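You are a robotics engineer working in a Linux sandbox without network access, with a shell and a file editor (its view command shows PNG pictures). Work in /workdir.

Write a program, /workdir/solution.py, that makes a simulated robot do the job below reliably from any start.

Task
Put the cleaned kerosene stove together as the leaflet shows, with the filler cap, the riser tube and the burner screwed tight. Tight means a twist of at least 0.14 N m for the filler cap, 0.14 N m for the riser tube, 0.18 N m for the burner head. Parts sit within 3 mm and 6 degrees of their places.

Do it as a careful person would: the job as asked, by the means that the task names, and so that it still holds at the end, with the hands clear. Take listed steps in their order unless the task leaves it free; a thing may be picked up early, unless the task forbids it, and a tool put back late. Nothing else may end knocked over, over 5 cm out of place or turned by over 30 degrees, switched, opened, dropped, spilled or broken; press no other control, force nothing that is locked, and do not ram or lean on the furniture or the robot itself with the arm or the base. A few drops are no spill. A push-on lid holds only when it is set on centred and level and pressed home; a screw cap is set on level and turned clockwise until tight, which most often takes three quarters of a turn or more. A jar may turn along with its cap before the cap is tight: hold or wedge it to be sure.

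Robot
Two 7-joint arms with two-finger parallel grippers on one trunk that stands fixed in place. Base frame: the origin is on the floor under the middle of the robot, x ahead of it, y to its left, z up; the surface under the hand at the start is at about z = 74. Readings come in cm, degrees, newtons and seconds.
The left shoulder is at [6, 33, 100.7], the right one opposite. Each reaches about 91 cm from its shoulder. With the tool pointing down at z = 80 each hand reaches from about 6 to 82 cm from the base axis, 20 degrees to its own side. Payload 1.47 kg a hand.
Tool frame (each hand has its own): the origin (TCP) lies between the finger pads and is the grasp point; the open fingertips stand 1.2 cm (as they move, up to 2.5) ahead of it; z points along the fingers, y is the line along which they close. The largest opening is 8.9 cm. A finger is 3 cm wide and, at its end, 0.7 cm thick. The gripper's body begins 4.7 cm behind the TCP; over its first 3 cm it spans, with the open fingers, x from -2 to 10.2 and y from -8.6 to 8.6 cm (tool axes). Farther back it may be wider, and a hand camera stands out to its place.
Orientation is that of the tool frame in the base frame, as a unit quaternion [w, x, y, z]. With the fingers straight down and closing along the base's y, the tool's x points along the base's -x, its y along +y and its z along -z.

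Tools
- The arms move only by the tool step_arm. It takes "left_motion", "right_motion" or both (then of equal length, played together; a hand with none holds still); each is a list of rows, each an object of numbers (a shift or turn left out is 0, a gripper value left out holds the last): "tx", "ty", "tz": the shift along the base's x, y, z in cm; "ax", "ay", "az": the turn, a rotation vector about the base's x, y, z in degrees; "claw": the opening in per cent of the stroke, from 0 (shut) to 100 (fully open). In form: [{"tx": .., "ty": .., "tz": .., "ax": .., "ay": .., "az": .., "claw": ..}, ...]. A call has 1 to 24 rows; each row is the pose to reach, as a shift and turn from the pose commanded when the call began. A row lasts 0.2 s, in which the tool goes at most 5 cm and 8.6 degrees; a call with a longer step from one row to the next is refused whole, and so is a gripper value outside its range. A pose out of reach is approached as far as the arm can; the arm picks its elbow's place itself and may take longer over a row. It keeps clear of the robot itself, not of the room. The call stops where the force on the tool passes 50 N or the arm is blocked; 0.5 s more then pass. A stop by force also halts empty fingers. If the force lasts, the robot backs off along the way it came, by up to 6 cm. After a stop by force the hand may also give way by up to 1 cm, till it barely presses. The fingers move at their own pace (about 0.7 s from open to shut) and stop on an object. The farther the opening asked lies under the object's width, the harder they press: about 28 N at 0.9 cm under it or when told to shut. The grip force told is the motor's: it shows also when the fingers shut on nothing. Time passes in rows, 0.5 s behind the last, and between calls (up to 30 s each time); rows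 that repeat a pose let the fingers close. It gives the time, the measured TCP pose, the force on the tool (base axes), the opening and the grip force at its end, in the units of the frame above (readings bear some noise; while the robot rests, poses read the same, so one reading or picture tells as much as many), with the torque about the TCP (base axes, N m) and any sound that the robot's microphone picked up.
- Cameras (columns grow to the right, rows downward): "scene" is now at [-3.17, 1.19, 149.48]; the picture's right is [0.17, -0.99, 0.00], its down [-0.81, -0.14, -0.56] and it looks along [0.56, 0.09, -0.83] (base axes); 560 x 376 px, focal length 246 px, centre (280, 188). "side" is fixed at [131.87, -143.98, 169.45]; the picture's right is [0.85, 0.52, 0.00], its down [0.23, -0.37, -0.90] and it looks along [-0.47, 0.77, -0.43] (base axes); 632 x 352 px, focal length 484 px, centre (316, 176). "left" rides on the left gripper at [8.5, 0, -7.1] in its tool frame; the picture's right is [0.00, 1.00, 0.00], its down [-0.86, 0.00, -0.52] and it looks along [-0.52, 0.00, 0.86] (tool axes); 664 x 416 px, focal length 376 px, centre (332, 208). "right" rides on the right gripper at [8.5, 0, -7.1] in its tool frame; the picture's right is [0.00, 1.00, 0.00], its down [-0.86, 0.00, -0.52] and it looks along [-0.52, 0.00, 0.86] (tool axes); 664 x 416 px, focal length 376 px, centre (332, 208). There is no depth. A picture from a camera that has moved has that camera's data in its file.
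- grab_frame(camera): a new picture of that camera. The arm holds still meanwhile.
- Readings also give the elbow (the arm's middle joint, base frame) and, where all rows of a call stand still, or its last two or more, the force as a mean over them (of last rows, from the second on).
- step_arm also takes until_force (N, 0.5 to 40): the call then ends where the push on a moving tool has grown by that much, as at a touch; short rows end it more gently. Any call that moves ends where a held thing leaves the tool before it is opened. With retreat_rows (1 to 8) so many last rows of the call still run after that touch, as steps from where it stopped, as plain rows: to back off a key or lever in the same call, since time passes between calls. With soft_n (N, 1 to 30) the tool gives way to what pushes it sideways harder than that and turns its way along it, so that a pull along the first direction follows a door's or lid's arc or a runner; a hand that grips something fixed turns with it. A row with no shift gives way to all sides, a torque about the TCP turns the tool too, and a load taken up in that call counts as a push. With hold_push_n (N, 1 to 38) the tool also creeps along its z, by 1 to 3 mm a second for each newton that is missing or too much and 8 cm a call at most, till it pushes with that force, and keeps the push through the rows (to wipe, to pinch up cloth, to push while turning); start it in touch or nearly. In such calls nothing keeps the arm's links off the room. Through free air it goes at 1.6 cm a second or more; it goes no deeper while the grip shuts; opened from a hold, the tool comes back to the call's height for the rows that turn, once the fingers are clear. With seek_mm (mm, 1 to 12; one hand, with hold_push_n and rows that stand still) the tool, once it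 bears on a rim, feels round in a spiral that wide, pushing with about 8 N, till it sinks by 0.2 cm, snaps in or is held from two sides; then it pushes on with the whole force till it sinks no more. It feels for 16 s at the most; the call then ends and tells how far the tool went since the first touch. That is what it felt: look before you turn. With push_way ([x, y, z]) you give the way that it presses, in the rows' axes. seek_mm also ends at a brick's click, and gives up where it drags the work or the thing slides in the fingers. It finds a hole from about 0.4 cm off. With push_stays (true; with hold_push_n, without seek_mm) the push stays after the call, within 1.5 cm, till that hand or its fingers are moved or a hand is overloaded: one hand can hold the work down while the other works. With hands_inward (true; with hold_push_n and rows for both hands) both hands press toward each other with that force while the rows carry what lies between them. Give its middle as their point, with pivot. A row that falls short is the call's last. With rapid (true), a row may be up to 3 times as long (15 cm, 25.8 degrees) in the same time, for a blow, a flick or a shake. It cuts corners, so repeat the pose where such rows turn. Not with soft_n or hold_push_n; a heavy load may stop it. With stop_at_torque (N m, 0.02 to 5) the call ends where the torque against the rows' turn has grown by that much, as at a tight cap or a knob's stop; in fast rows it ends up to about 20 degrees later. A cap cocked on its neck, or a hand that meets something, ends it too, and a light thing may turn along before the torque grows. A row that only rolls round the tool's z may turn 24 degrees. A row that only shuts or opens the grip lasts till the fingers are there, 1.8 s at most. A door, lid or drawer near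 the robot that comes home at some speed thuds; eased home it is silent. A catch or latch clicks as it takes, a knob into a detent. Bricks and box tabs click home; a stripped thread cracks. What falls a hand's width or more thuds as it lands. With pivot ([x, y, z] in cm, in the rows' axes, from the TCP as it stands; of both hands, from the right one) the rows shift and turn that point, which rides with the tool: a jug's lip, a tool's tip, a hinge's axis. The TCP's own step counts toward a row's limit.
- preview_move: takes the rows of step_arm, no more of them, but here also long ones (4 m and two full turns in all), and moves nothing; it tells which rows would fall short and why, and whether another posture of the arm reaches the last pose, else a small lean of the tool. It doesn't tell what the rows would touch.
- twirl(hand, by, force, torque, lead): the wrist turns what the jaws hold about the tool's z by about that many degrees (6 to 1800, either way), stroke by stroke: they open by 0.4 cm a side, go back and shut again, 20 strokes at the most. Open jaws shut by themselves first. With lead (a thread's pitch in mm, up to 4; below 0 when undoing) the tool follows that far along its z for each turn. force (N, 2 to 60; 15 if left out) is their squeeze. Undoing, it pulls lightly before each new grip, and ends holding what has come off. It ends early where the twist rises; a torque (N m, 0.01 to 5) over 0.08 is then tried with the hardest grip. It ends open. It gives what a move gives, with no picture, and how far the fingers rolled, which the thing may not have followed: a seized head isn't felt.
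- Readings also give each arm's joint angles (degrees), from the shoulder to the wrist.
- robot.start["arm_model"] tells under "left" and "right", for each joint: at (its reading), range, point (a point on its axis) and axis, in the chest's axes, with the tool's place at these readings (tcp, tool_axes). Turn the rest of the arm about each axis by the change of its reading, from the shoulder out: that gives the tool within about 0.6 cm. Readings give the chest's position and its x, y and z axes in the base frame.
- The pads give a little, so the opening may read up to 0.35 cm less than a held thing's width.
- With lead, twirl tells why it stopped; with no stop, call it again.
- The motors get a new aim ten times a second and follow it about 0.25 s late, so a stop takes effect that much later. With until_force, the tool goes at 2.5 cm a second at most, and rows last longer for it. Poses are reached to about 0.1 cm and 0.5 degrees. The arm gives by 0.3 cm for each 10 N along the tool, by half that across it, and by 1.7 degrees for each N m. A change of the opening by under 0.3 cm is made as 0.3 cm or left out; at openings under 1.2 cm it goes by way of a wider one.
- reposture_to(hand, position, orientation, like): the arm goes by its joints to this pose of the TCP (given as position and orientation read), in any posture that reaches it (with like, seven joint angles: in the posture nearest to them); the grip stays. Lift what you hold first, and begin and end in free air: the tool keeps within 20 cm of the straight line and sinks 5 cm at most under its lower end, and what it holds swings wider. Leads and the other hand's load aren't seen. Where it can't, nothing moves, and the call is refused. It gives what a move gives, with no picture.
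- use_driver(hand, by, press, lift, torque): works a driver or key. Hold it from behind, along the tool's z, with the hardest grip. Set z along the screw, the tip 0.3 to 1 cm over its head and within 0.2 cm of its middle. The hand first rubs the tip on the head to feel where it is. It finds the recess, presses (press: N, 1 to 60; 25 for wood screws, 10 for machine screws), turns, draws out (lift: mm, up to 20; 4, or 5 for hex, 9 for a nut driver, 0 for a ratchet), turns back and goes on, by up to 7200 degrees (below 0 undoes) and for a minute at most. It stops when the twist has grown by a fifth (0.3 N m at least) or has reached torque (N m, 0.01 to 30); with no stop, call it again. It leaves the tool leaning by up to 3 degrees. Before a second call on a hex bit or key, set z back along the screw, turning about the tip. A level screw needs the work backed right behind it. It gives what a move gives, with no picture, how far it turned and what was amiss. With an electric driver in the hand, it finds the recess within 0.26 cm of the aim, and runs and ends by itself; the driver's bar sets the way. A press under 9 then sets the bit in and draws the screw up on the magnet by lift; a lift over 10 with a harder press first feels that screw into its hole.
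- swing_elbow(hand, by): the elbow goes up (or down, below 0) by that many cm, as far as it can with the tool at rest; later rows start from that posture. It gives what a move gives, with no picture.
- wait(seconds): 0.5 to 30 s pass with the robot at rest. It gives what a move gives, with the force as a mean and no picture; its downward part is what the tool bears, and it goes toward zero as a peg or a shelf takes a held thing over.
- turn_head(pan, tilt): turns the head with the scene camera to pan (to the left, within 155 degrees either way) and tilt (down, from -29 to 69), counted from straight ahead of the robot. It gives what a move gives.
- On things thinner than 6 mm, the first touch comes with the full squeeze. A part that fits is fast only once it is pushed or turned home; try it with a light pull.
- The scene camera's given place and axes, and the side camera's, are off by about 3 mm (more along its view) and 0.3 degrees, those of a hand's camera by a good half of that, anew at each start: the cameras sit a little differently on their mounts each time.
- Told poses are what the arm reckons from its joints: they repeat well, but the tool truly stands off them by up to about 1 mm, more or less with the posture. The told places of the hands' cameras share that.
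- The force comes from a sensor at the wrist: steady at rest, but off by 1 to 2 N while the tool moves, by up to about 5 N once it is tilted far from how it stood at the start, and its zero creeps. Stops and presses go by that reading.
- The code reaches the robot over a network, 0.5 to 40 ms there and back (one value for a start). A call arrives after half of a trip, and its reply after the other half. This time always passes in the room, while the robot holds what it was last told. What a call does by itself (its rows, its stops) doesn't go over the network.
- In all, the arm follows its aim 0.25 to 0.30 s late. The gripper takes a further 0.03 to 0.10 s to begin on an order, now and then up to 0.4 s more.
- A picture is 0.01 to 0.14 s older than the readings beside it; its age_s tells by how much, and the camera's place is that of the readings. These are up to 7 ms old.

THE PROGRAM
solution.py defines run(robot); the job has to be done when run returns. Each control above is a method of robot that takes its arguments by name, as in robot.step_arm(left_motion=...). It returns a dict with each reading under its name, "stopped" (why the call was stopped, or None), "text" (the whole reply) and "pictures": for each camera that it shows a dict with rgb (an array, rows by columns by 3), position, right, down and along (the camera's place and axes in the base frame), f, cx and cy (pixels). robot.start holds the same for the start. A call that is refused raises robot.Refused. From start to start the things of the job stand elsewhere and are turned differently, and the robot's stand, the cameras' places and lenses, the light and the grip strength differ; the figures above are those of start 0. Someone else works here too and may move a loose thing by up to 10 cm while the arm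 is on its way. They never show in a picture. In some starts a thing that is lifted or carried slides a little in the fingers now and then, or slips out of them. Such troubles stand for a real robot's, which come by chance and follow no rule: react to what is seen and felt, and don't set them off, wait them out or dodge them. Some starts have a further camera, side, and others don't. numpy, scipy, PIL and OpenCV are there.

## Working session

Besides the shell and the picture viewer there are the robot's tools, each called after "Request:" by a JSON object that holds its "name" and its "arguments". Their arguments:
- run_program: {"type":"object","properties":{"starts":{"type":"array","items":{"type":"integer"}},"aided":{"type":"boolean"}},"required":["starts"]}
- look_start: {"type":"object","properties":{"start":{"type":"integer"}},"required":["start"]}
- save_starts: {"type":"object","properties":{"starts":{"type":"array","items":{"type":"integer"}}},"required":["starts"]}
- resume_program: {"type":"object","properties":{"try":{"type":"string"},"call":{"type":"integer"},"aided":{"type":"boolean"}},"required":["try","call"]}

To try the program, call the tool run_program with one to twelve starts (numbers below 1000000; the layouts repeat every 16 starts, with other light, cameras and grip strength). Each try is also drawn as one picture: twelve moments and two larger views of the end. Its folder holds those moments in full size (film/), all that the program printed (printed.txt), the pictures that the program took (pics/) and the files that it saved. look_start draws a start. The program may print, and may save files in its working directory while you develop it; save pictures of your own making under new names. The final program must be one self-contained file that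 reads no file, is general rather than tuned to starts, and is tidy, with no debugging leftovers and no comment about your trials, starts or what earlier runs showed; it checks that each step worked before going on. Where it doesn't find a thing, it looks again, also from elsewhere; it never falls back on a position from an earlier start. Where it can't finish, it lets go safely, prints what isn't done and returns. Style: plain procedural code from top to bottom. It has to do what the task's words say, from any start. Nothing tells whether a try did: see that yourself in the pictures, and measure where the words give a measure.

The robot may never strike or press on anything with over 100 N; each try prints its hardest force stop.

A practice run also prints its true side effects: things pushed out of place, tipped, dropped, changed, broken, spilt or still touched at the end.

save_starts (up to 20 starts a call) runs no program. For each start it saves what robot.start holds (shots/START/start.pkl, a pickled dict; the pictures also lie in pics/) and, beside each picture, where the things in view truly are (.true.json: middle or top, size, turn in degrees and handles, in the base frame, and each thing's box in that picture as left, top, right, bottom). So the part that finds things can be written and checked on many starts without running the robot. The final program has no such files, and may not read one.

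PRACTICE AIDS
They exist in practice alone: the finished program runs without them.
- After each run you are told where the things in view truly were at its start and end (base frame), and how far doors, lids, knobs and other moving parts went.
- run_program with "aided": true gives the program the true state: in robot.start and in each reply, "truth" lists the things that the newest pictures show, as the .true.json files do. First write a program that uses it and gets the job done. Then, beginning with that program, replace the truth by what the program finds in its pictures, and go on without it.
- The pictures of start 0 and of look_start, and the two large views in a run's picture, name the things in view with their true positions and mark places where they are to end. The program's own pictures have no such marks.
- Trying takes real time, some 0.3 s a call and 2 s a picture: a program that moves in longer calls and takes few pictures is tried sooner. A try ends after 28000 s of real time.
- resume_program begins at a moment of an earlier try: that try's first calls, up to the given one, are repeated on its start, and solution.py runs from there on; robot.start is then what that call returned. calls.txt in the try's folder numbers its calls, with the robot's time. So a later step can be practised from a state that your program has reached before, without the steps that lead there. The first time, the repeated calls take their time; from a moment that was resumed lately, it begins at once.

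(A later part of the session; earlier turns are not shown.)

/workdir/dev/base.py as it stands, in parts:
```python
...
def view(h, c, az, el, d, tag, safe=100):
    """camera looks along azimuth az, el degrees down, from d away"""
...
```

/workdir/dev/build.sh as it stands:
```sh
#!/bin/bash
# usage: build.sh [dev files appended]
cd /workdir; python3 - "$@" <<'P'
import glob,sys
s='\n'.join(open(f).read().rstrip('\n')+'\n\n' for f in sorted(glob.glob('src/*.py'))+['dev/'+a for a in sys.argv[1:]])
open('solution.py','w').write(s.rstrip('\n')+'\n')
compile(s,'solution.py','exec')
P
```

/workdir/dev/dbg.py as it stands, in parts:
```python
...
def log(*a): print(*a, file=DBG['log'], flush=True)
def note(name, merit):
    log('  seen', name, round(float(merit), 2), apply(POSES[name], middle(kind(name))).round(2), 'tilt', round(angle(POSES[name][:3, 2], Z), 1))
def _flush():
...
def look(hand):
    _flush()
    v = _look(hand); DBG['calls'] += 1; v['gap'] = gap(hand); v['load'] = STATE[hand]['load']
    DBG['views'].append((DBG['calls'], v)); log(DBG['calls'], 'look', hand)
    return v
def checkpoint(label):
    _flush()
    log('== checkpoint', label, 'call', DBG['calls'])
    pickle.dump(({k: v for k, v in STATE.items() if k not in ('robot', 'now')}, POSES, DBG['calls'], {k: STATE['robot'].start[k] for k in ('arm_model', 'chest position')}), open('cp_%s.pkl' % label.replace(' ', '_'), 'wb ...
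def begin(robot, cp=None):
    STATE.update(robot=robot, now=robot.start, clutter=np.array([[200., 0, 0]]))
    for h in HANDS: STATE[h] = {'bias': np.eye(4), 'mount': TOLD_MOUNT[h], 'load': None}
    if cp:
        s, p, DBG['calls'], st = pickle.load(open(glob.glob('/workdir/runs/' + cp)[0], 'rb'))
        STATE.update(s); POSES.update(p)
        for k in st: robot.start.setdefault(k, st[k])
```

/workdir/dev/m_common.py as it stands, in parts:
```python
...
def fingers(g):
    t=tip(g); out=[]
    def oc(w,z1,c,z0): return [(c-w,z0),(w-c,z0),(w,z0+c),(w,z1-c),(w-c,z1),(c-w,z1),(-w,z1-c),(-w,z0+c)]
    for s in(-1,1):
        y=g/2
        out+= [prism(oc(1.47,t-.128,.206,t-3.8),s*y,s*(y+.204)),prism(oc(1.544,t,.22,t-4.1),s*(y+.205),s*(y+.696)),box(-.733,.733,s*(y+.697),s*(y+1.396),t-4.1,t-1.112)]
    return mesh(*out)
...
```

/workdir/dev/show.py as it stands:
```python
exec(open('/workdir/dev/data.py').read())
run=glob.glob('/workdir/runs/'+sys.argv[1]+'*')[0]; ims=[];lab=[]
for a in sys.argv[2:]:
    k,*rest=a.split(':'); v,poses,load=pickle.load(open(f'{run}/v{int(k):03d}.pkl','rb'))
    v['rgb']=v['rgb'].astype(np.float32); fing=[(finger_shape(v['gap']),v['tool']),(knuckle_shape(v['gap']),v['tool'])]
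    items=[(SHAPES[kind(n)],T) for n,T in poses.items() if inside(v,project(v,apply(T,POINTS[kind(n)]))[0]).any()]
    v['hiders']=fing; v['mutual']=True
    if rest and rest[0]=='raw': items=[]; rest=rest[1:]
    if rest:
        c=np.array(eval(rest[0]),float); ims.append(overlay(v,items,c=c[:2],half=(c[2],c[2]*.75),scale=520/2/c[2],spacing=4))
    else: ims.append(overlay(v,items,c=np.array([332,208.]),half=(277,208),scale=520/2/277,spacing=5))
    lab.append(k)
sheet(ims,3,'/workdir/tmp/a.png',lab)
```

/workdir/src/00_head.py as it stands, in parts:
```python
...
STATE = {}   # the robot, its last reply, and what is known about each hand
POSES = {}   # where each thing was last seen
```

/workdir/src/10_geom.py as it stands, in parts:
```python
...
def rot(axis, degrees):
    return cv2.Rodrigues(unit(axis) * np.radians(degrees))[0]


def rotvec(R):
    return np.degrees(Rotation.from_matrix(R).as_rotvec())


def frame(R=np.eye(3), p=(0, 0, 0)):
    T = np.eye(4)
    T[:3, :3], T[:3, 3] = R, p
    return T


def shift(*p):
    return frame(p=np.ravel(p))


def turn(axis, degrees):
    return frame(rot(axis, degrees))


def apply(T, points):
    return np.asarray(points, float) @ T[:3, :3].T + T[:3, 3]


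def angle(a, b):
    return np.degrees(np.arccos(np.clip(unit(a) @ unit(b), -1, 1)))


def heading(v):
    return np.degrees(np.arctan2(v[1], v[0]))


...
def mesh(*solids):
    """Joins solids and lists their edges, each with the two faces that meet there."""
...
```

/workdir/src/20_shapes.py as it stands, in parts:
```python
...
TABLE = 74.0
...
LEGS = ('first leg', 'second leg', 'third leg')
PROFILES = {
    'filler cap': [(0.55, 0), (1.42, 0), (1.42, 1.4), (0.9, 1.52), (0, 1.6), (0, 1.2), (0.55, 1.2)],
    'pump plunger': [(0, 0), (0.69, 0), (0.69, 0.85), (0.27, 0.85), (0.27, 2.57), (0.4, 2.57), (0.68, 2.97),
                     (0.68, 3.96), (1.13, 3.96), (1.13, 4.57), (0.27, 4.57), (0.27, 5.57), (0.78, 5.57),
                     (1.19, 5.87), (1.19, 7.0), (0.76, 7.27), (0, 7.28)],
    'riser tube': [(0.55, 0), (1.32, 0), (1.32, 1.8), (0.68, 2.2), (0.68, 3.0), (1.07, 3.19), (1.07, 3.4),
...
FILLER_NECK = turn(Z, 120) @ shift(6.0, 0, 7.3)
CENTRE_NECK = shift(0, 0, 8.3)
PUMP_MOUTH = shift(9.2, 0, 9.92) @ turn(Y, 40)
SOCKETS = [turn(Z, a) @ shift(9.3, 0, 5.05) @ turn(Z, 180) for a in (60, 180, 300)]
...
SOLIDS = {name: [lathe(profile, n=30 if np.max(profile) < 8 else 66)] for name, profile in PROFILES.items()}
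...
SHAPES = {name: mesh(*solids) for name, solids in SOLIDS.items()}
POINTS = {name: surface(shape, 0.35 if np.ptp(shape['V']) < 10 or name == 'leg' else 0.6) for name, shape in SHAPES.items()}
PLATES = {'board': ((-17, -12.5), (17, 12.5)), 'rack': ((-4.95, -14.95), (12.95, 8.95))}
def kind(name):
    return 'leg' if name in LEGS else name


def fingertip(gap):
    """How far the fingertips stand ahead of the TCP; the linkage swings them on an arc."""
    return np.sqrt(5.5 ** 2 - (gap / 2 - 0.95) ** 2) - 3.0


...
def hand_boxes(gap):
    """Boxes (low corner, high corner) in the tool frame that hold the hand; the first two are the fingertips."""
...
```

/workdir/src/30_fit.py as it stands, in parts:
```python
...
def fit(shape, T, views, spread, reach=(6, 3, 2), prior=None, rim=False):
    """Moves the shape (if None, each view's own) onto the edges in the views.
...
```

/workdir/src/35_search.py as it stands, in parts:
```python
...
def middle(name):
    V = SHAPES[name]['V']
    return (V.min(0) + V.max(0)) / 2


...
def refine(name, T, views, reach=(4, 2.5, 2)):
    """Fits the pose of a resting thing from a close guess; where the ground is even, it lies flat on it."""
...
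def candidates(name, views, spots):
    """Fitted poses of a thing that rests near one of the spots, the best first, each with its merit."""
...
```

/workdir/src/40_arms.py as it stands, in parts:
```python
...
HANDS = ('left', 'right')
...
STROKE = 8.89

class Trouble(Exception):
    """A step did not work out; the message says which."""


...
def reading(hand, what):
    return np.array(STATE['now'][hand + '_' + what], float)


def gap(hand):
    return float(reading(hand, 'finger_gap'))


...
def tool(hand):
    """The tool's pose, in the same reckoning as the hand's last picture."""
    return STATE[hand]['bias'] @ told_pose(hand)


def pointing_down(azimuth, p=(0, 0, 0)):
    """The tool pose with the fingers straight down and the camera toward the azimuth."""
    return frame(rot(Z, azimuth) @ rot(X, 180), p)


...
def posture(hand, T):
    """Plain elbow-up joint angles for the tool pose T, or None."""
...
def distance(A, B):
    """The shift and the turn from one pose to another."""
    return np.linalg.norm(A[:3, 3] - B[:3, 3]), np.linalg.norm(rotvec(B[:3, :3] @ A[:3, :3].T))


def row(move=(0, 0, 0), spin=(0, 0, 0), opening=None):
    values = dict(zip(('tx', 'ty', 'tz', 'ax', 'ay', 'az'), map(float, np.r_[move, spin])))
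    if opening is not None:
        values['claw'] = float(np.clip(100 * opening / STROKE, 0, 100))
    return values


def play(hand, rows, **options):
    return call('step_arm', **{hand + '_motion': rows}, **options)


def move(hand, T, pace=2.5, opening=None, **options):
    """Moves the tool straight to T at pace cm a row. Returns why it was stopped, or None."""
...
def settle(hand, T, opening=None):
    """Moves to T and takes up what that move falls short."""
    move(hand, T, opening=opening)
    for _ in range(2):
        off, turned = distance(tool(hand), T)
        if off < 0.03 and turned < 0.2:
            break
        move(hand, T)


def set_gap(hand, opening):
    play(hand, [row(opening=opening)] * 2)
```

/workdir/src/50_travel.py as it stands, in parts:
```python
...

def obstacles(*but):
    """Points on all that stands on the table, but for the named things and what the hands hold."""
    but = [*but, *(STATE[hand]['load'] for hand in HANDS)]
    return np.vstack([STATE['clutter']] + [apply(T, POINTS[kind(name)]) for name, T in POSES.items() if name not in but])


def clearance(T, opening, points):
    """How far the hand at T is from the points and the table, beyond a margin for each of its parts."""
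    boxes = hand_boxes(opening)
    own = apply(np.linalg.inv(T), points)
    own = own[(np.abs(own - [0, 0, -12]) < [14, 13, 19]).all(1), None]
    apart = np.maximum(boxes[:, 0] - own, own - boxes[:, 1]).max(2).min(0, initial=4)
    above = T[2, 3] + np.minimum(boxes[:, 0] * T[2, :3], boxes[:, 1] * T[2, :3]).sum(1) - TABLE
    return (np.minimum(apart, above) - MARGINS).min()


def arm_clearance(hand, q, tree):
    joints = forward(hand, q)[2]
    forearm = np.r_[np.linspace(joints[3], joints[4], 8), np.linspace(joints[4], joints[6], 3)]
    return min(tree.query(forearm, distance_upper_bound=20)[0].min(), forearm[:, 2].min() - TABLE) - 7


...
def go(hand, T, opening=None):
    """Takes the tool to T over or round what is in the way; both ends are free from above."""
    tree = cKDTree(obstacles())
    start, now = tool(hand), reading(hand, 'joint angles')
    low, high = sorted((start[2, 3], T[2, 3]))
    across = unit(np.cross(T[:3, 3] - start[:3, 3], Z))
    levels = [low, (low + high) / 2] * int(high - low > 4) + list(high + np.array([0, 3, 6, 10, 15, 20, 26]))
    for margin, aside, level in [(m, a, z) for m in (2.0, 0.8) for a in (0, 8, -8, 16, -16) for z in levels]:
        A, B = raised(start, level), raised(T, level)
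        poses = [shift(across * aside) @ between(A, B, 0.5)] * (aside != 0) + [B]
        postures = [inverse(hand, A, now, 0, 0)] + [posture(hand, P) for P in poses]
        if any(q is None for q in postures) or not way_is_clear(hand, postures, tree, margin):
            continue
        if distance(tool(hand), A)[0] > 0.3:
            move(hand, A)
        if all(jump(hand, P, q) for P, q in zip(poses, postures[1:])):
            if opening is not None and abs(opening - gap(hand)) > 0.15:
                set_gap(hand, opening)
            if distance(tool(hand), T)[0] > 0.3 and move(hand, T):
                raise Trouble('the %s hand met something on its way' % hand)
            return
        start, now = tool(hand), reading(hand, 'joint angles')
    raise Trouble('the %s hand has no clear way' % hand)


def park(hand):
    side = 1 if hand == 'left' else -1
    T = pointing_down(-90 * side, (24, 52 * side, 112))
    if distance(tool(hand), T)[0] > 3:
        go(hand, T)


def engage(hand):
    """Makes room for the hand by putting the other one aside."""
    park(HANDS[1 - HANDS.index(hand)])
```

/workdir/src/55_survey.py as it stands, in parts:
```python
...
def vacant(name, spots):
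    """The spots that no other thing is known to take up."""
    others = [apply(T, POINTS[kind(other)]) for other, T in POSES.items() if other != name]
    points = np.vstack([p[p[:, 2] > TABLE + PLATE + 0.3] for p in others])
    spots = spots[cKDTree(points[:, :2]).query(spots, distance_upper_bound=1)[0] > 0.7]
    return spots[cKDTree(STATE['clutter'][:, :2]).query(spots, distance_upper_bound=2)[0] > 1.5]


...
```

```bash
cd /workdir
python3 - <<'E'
s=open('src/40_arms.py').read()
s=s.replace("""    for _ in range(2):
        off, turned = distance(tool(hand), T)
        if off < 0.03 and turned < 0.2:""","""    for _ in range(3):
        off, turned = distance(tool(hand), T)
        if off < 0.06 and turned < 0.3:""")
s=s.replace("class Trouble(",'''def other(hand):
    return HANDS[1 - HANDS.index(hand)]


class Trouble(''')
open('src/40_arms.py','w').write(s)
s=open('src/50_travel.py').read()
a=s.index("def obstacles("); b=s.index("def clearance(")
s=s[:a]+'''def hand_points(T, opening):
    boxes = [np.mgrid[tuple(slice(a, b, 1j * (2 + (b - a) // 1.5)) for a, b in zip(*corners))] for corners in hand_boxes(opening)]
    return apply(T, np.vstack([grid.reshape(3, -1).T for grid in boxes]))


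def obstacles(hand, *but):
    """Points on what the hand must keep clear of: the other hand, and all on the table but the named things."""
    but = [*but, *(STATE[side]['load'] for side in HANDS)]
    things = [apply(T, POINTS[kind(name)]) for name, T in POSES.items() if name not in but]
    return np.vstack([STATE['clutter'], hand_points(tool(other(hand)), gap(other(hand)))] + things)


'''+s[b:]
s=s.replace("cKDTree(obstacles())","cKDTree(obstacles(hand))")
s=s.replace("park(HANDS[1 - HANDS.index(hand)])","park(other(hand))")
open('src/50_travel.py','w').write(s)
s=open('src/55_survey.py').read()
s=s.replace("others = [apply(T, POINTS[kind(other)]) for other, T in POSES.items() if other != name]","others = [apply(T, POINTS[kind(thing)]) for thing, T in POSES.items() if thing != name]")
open('src/55_survey.py','w').write(s)
E
cat > src/60_grasp.py <<'E'
# ------------------------------------------------------------------ grasping

# Grips: the width, the height of the grip's middle, how far the fingertips reach beyond it,
# and by how much the tool may lean off the part's axis.
GRIPS = {'filler cap': [(2.86, 0.95, 0.5, (0,)), (2.86, 0.9, 0.4, (30, 55, 70, 90))],
         'pump plunger': [(2.38, 6.45, 1.0, (0, 20, 40)), (2.38, 6.45, 0.35, (40, 55, 70, 90))],
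         'riser tube': [(2.64, 1.1, 0.65, (0,)), (2.64, 1.15, 0.45, (30, 45, 55, 65, 75, 90, 120, 180))],
         'spirit cup': [(5.38, 0.7, 0.45, (0, 180))],
         'burner head': [(4.18, 4.15, 0.5, (0,)), (5.36, 3.35, 0.9, (20, 35, 50, 65, 90, 115, 150, 180)),
                         (5.36, 3.35, 0.45, (105, 115, 125))],
         'flame ring': [(4.98, 1.1, 0.6, (0,)), (4.98, 1.1, 0.4, (30, 55, 90))],
         'flame cap': [(2.36, 1.75, 0.4, (0,)), (3.38, 1.0, 0.5, (30, 55, 90, 180))],
         'leg': [(0.48, 16.2, 1.8, (0,))],
         'pan ring': [(2.7, 0.55, 0.35, (0,))]}


def grasp(name, grip, lean, roll):
    """A tool pose in the part's frame: rolled about the part's axis and leaning off it about the jaws' line."""
    width, height, reach, _ = grip
    return (turn(Z, roll) @ shift(0, 7.54 * (name == 'pan ring'), height) @ turn(X, 180) @ turn(Y, lean)
            @ shift(0, 0, reach - fingertip(width)))


def levelled(name, T):
    """The same pose of a round part with its y level."""
    if name not in PROFILES:
        return T
    return frame(rot(Z, heading(T[:3, 2])) @ rot(Y, angle(T[:3, 2], Z)), T[:3, 3])


def ease(hand, T, openings, tree):
    """How well the hand can work at T, with room around and above it and the wrist far from its stops.

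    None if it cannot.
    """
    if angle(T[:3, 2], -Z) > 82:
        return None
    room = min(clearance(T, opening, tree.data) for opening in openings)
    q = posture(hand, T) if room > 0 else None
    if q is None or arm_clearance(hand, q, tree) < 1:
        return None
    back = T @ shift(0, 0, -4)
    if posture(hand, back) is None or min(clearance(shift(0, 0, up) @ back, max(openings), tree.data) for up in (0, 5, 12)) < 0.3:
        return None
    return min(room, 0.3) - (q[6] / 220) ** 4 - (angle(T[:3, 2], -Z) / 120) ** 2


def hiders(name):
    """What may hide the named thing from a camera."""
    return [(SHAPES[kind(thing)], T) for thing, T in POSES.items()
            if thing not in (name, *PLATES) and distance(T, POSES[name])[0] < 25
            and thing not in (STATE[hand]['load'] for hand in HANDS)]


def among(name, views):
    return [{**view, 'hiders': view['hiders'] + hiders(name)} for view in views]


def look_at(hand, name, azimuth, height):
    """A picture of a thing from height above it, from about the azimuth's side."""
    points = apply(POSES[name], POINTS[kind(name)])
    above = np.r_[apply(POSES[name], middle(kind(name)))[:2], points[:, 2].max() + height]
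    tree = cKDTree(obstacles(hand))
    for up in (0, 4, 8, 14):
        for aside in (0, 30, -30, 60, -60, 90, -90, 180):
            T = pointing_down(azimuth + aside, above + up * Z)
            if clearance(T, STROKE, tree.data) > 2 and ease(hand, T, [STROKE], tree) is not None:
                go(hand, T, STROKE)
                return look(hand)
    raise Trouble('the %s is out of reach' % name)


def near(centre, radius):
    spots = np.mgrid[-radius:radius + 0.1:0.6, -radius:radius + 0.1:0.6].reshape(2, -1).T
    return spots[np.linalg.norm(spots, axis=1) <= radius] + centre[:2]


def sight(hand, name, azimuth):
    """Finds a loose part anew, at first where it was last seen. Returns the views that show it."""
    views = [look_at(hand, name, azimuth, 22 if name == 'pan ring' else 9)]
    if name in LEGS:
        POSES[name], merit = fit(SHAPES['leg'], POSES[name], among(name, views), [0.3, 0.3, 0.1, 1.5, 1.5, 3], (10, 6, 3, 2))
    else:
        POSES[name], merit = candidates(name, views, near(apply(POSES[name], middle(name)), 1.8))[0]
    note(name, merit)
    return views


def ways_to_take(hand, name, grip, lean, tree):
    """The grasps of this kind for which there is room where the part is, as (ease, grasp, opening)."""
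    P = levelled(name, POSES[name])
    rolls = (0, 180) if name in LEGS or (P[2, 2] < 0.8 and P[2, 2] > -0.8) else range(0, 360, 10)
    for spare in (2.0, 1.4, 0.9, 0.6):
        grasps = [grasp(name, grip, lean, roll) for roll in rolls]
        ways = [(ease(hand, P @ G, (grip[0] + spare, grip[0]), tree), G, grip[0] + spare) for G in grasps]
        ways = [(merit + 0.1 * spare, G, opening) for merit, G, opening in ways if merit is not None]
        if ways:
            return ways
    return []


def ways_to_put(hand, name, G, width, goal, tree):
    """The poses like goal at which a part held by G can be let go, as (ease, pose)."""
    poses = [goal @ turn(Z, roll) for roll in (range(0, 360, 15) if name in PROFILES else [0])]
    ways = [(ease(hand, P @ G, (width, width + 0.8), tree), P) for P in poses]
    return [way for way in ways if way[0] is not None]


def plan(name, goal, hands):
    """The best way to take a part so that it can be put at goal: (hand, grasp, width, opening), or None."""
    best, trees = None, {hand: cKDTree(obstacles(hand, name)) for hand in hands}
    kinds = [(grip, side * lean) for grip in GRIPS[kind(name)] for lean in grip[3] for side in (1, -1)[:1 + (lean > 0)]]
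    for grip, lean in sorted(kinds, key=lambda k: abs(k[1])):
        for hand in hands if abs(lean) < 82 and (best is None or best[0] < 0.3) else ():
            takes = sorted(ways_to_take(hand, name, grip, lean, trees[hand]), key=lambda way: -way[0])
            for merit, G, opening in takes[:2 if name in LEGS else 1]:
                puts = ways_to_put(hand, name, G, grip[0], goal, trees[hand])
                merit += max([way[0] for way in puts], default=-99) + 0.02 * min(len(puts), 5) - abs(lean) / 300
                if puts and (best is None or merit > best[0]):
                    best = (merit, hand, G, grip[0], opening)
    return best and best[1:]


def take(hand, name, G, width, opening, views):
    """Picks a part up, after a last look at it from just before the grasp."""
    T = levelled(name, POSES[name])
    go(hand, T @ G @ shift(0, 0, -5), min(opening + 1.5, STROKE))
    views = among(name, views + [look(hand)])
    if name in LEGS:
        T, support = fit(SHAPES['leg'], T, views, [0.3, 0.3, 0.1, 1.5, 1.5, 3], (6, 3, 2))
    else:
        T, support = refine(name, T, views)
    POSES[name] = T
    note(name, support)
    settle(hand, T @ G @ shift(0, 0, -3.5), opening)
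    stopped = move(hand, T @ G, 1.0, until_force=4)
    set_gap(hand, max(width - 1.0, 0))
    STATE[hand].update(load=name, grip=np.linalg.inv(tool(hand)) @ T)
    log('took', name, stopped, gap(hand), width, (np.linalg.inv(T @ G) @ tool(hand))[:3, 3])
    STATE[hand]['grip'][1, 3] -= apply(STATE[hand]['grip'], apply(G, [0, 0, 2]))[1]
    move(hand, shift(0, 0, 6) @ tool(hand))


def in_hand(hand, view):
    """Measures how the load sits in the fingers."""
    name, grip = STATE[hand]['load'], STATE[hand]['grip']
    shape = SHAPES[kind(name)]
    seen = {**view, 'T': STATE[hand]['mount'], 'hiders': [(hider, np.eye(4)) for hider, _ in view['hiders'][:2]]}
    pads = shift(0, 0, fingertip(gap(hand)) - 0.7)
    own = {**shape, 'V': apply(np.linalg.inv(pads) @ grip, shape['V']), 'N': shape['N'] @ grip[:3, :3].T}
    T, support = fit(own, pads, [seen], [0.1, 0.05, 0.1, 1, 2.5, 1], (8, 4, 2.5, 2))
    log('in hand', round(support, 2), T[:3, 3] - pads[:3, 3], rotvec(T[:3, :3]))
    STATE[hand]['grip'] = T @ np.linalg.inv(pads) @ grip
    view['hiders'].append((shape, view['tool'] @ STATE[hand]['grip']))
E
cat > src/70_mount.py <<'E'
# ------------------------------------------------------------------ mounting

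BURNER = CENTRE_NECK @ shift(0, 0, 3.56)
# For each part: its place in the tank's frame, how far above that it first meets what takes it,
# and how far above that it comes to rest when it is only set on.
SEATS = {'filler cap': (FILLER_NECK, 1.0, 0.59), 'pump plunger': (PUMP_MOUTH @ shift(0, 0, -3.96), 3.96, 0),
         'riser tube': (CENTRE_NECK, 1.0, 0.59), 'spirit cup': (CENTRE_NECK @ shift(0, 0, 3.4), 1.29, 0),
         'burner head': (BURNER, 1.13, 0.7), 'flame ring': (BURNER @ shift(0, 0, 3.5), 1.4, 0),
         'flame cap': (BURNER @ shift(0, 0, 4.2), 0.7, 0), 'pan ring': (shift(0, 0, 18.82), 1.41, 0),
         **{name: (place @ shift(0, 0, -3.9), 3.9, 0) for name, place in zip(LEGS, SOCKETS)}}
TWISTS = {'filler cap': 0.14, 'riser tube': 0.14, 'burner head': 0.18}
PITCH = 0.15


def seat(name):
    return POSES['tank'] @ SEATS[name][0]


def rest_on_seat(name):
    return seat(name) @ shift(0, 0, SEATS[name][2])


def find_stove(views, reach=(8, 4, 2.5, 2)):
    """Fits the tank, with all that is on it, to the views."""
    before = POSES['tank']
    own = {name: np.linalg.inv(before) @ POSES[name] for name in ['tank', *STATE['mounted']]}
    shape = mesh(*[(apply(T, V), F) for name, T in own.items() for V, F in SOLIDS[kind(name)]])
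    level = frame(rot(Z, heading(before[:3, 0])), [*before[:2, 3], TABLE])
    T, support = fit(shape, level, views, [0.4, 0.4, 0.1, 0.15, 0.15, 3], reach)
    POSES.update({name: T @ place for name, place in own.items()})
    note('tank', support)
    return support


def aim(hand, name):
    """Hovers over the seat and looks at it from two sides. Returns the pose at which the load will rest."""
    tree, own = cKDTree(obstacles(hand)), np.linalg.inv(STATE[hand]['grip'])
    ways = ways_to_put(hand, name, own, gap(hand), rest_on_seat(name), tree)
    if not ways:
        raise Trouble('the %s cannot be brought to its place as it is held' % name)
    goal = max(ways, key=lambda way: way[0])[1]
    hover = SEATS[name][1] - SEATS[name][2] + min(0.5 + 1.8 * np.abs(SHAPES[kind(name)]['V'][:, 1]).max(), 5.5)
    axis = seat(name) @ shift(0, 0, hover)
    sides = [(ease(hand, P, [gap(hand)], tree), P) for roll in (70, -70, 45, -45)
             for P in [goal @ turn(Z, roll) @ shift(0, 0, hover) @ own]]
    sides = [P for merit, P in sides if merit is not None and (name not in LEGS or True)][:1]
    views = []
    for P in sides + [goal @ shift(0, 0, hover) @ own]:
        go(hand, P)
        views.append(look(hand))
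        in_hand(hand, views[-1])
    place = np.linalg.inv(POSES['tank']) @ goal
    find_stove(views)
    return POSES['tank'] @ place


def height_over(hand, goal):
    return (np.linalg.inv(goal) @ tool(hand) @ STATE[hand]['grip'])[2, 3]


def let_go(hand):
    name = STATE[hand]['load']
    POSES[name] = tool(hand) @ STATE[hand]['grip']
    set_gap(hand, gap(hand) + 0.9)
    STATE[hand]['load'] = None
    move(hand, tool(hand) @ shift(0, 0, -5))


def put(hand, name):
    goal = aim(hand, name)
    own = np.linalg.inv(STATE[hand]['grip'])
    settle(hand, goal @ shift(0, 0, SEATS[name][1] - SEATS[name][2] + 0.5) @ own)
    checkpoint('over ' + name)
    stopped = move(hand, goal @ shift(0, 0, -0.6) @ own, 0.3, until_force=5)
    log('put', name, 'height', round(height_over(hand, goal), 2), bool(stopped))
    let_go(hand)
    STATE['mounted'].append(name)


def brace(name):
    """Holds the tank down with the left fingertips, clear of the hand that will turn the named part."""
    work = rest_on_seat(name) @ grasp(name, GRIPS[name][0], 0, 0)
    swept = [hand_points(work @ turn(Z, roll), GRIPS[name][0][0] + 1) for roll in range(0, 360, 30)]
    swept = np.vstack([p[np.linalg.norm(p[:, :2] - work[:2, 3], axis=1) < 8] for p in swept])
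    tree = cKDTree(np.r_[obstacles('left'), swept])
    tank = apply(POSES['tank'], POINTS['tank'])
    ways = []
    for azimuth in range(-30, 250, 20):
        tip = POSES['tank'][:3, 3] + rot(Z, azimuth) @ [6.0, 0, 6.4]
        for aside, lean, roll in [(a, b, c) for a in (0, 35, -35) for b in (40, 55) for c in (0, 90, -90)]:
            R = rot(Z, azimuth + aside) @ rot(Y, lean) @ rot(X, 180) @ rot(Z, roll)
            T = frame(R, tip + 1.8 * Z) @ shift(0, 0, -fingertip(1))
            room = clearance(T, 1, swept)
            merit = ease('left', T, [1], tree) if room > 1.5 and clearance(shift(0, 0, -1.2) @ T, 1, np.r_[tree.data[tree.data[:, 2] > 82], [[0, 0, 0]]]) > 0.5 else None
            if merit is not None:
                ways.append((merit + 0.1 * min(room, 4) - abs(aside) / 300, T, azimuth, aside, lean, roll))
    for way in sorted(ways, key=lambda way: -way[0])[:6]:
        T = way[1]
        log('brace', len(ways), round(way[0], 2), way[2:])
        try:
            set_gap('left', 1)
            go('left', shift(0, 0, 2.5) @ T)
        except Trouble:
            continue
        if move('left', shift(0, 0, -2.5) @ T, 0.4, until_force=5):
            play('left', [row()] * 6, hold_push_n=18, push_way=[0, 0, -1], push_stays=True)
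            return
    raise Trouble('the tank could not be held')


def tighten(name):
    hand, grip = 'right', GRIPS[name][0]
    brace(name)
    tree = cKDTree(obstacles(hand, name))
    rolls = np.arange(0, 360, 15)
    merits = [ease(hand, seat(name) @ grasp(name, grip, 0, roll), (grip[0], grip[0] + 0.9), tree) for roll in rolls]
    merits = np.array([-9 if merit is None else merit for merit in merits])
    first = rolls[np.argmax([min(np.roll(merits, -k)[np.arange(-8, 1)]) for k in range(len(rolls))])]
    log('sector', first, merits.round(1))
    views = []
    for roll in (first - 80, first):
        go(hand, rest_on_seat(name) @ shift(0, 0, 5) @ grasp(name, grip, 0, roll), grip[0] + 3)
        views.append(look(hand))
    find_stove(views)
    T, support = fit(SHAPES[name], rest_on_seat(name), among(name, views), [0.2, 0.2, 0.3, 3, 3, 0.01])
    log('on stud', round(support, 2), (np.linalg.inv(seat(name)) @ T)[:3, 3], round(angle(T[:3, 2], Z), 1))
    checkpoint('tighten ' + name)
    height = SEATS[name][2]
    for stroke in range(16):
        start = seat(name) @ shift(0, 0, max(height, 0)) @ grasp(name, grip, 0, first)
        if stroke == 0:
            settle(hand, start @ shift(0, 0, -2), grip[0] + 0.9)
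        move(hand, start)
        set_gap(hand, grip[0] - 1)
        shares = np.arange(1, 21) / 20
        reply = play(hand, [row((0, 0, -PITCH / 3 * s), (0, 0, -120 * s)) for s in shares], stop_at_torque=0.1)
        height -= PITCH / 3
        if reply['stopped']:
            for k in range(12):
                play(hand, [row(spin=(0, 0, -2))] * 3)
                log('   twist', round(heading(tool(hand)[:3, 0]), 1), reading(hand, 'wrist_torque')[2])
                if reading(hand, 'wrist_torque')[2] > 0.33:
                    break
        set_gap(hand, grip[0] + 0.9)
        if reply['stopped']:
            break
    POSES[name] = seat(name)
    move(hand, shift(0, 0, 5) @ tool(hand))
    move('left', shift(0, 0, 5) @ tool('left'))
    park('left')


def check(hand, name):
    azimuth = heading(tool(hand)[:3, 0])
    views = [look_at(hand, name, azimuth + d, 20 if name == 'pan ring' else 7) for d in (0, 75)]
    find_stove(views)
    T, support = fit(SHAPES[kind(name)], seat(name), among(name, views), [0.2, 0.2, 0.3, 3, 3, 0.01 if name in PROFILES else 3])
    log('CHECK', name, round(support, 2), (np.linalg.inv(seat(name)) @ T)[:3, 3], round(angle(T[:3, 2], seat(name)[:3, 2]), 1))
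    POSES[name] = T


def mount(name):
    hands = ('left',) if name in (*LEGS, 'pump plunger') else ('right',)
    engage(hands[0])
    hand, G, width, opening = plan(name, rest_on_seat(name), hands)
    views = sight(hand, name, heading((levelled(name, POSES[name]) @ G)[:3, 0]) + 70)
    hand, G, width, opening = plan(name, rest_on_seat(name), hands)
    take(hand, name, G, width, opening, views)
    put(hand, name)
    checkpoint('put ' + name)
    if name in TWISTS:
        tighten(name)
    check(hand, name)
    checkpoint('done ' + name)


ORDER = ('filler cap', 'pump plunger', 'riser tube', 'spirit cup', 'burner head', 'flame ring', 'flame cap', *LEGS, 'pan ring')
E
cat > dev/e8.py <<'E'
def run(robot):
    begin(robot, '011_start2/cp_surveyed.pkl'); STATE['mounted'] = []
    try:
        for name in ORDER[:2]: mount(name)
    finally: _flush()
E
dev/build.sh dbg.py e8.py
```

```text
(no output)
```

Request:
{"name": "resume_program", "arguments": {"try": "011_start2", "call": 35}}

```text
start 2: the program ran to its end; ended at 299 s after 127 calls; force stops 0; side effects: none; picture: runs/014_start2/film.png
truly, at the start (base frame, cm): stove tank middle [47.4, 9.6, 79.4], turned -101.0 degrees; spirit cup middle [33.5, -20.0, 75.4], turned -90.0 degrees; flame ring middle [46.3, -6.6, 75.5], turned -74.0 degrees; flame cap middle [40.3, -22.9, 75.9], turned 136.0 degrees; pump plunger middle [42.2, 36.2, 78.4], turned 59.0 degrees; stove leg middle [37.5, 29.7, 84.3], turned -84.0 degrees; stove leg middle [43.0, 30.3, 84.3], turned -84.0 degrees; stove leg middle [48.4, 30.8, 84.3], turned -84.0 degrees; pan ring middle [54.0, -20.0, 76.1], turned -90.0 degrees; filler cap middle [41.0, -29.0, 75.6], turned -90.0 degrees; riser tube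 middle [33.5, -28.5, 77.1], turned -90.0 degrees; burner head middle [37.7, -11.4, 77.2], turned 28.0 degrees; burner parts board middle [46.5, -20.0, 74.8], turned -90.0 degrees; leg rack middle [45.7, 32.6, 75.9], turned -84.0 degrees
truly, at the end (base frame, cm): stove tank middle [47.1, 9.2, 79.4], turned -101.0 degrees; spirit cup middle [33.5, -20.0, 75.4], turned -90.0 degrees; flame ring middle [46.3, -6.6, 75.5], turned -74.0 degrees; flame cap middle [40.3, -22.9, 75.9], turned 136.0 degrees; pump plunger middle [28.7, 10.7, 75.1], turned -175.0 degrees; stove leg middle [37.5, 29.7, 84.3], turned -84.0 degrees; stove leg middle [43.0, 30.3, 84.3], turned -84.0 degrees; stove leg middle [48.4, 30.8, 84.3], turned -84.0 degrees; pan ring middle [54.0, -20.0, 76.1], turned -90.0 degrees; filler cap middle [49.0, 3.5, 82.2], turned -66.0 degrees; riser tube middle [33.5, -28.5, 77.1], turned -90.0 degrees; burner head middle [37.7, -11.4, 77.2], turned 28.0 degrees; leg rack middle [45.7, 32.6, 75.9], turned -84.0 degrees; burner parts board middle [46.5, -20.0, 74.8], turned -90.0 degrees
```

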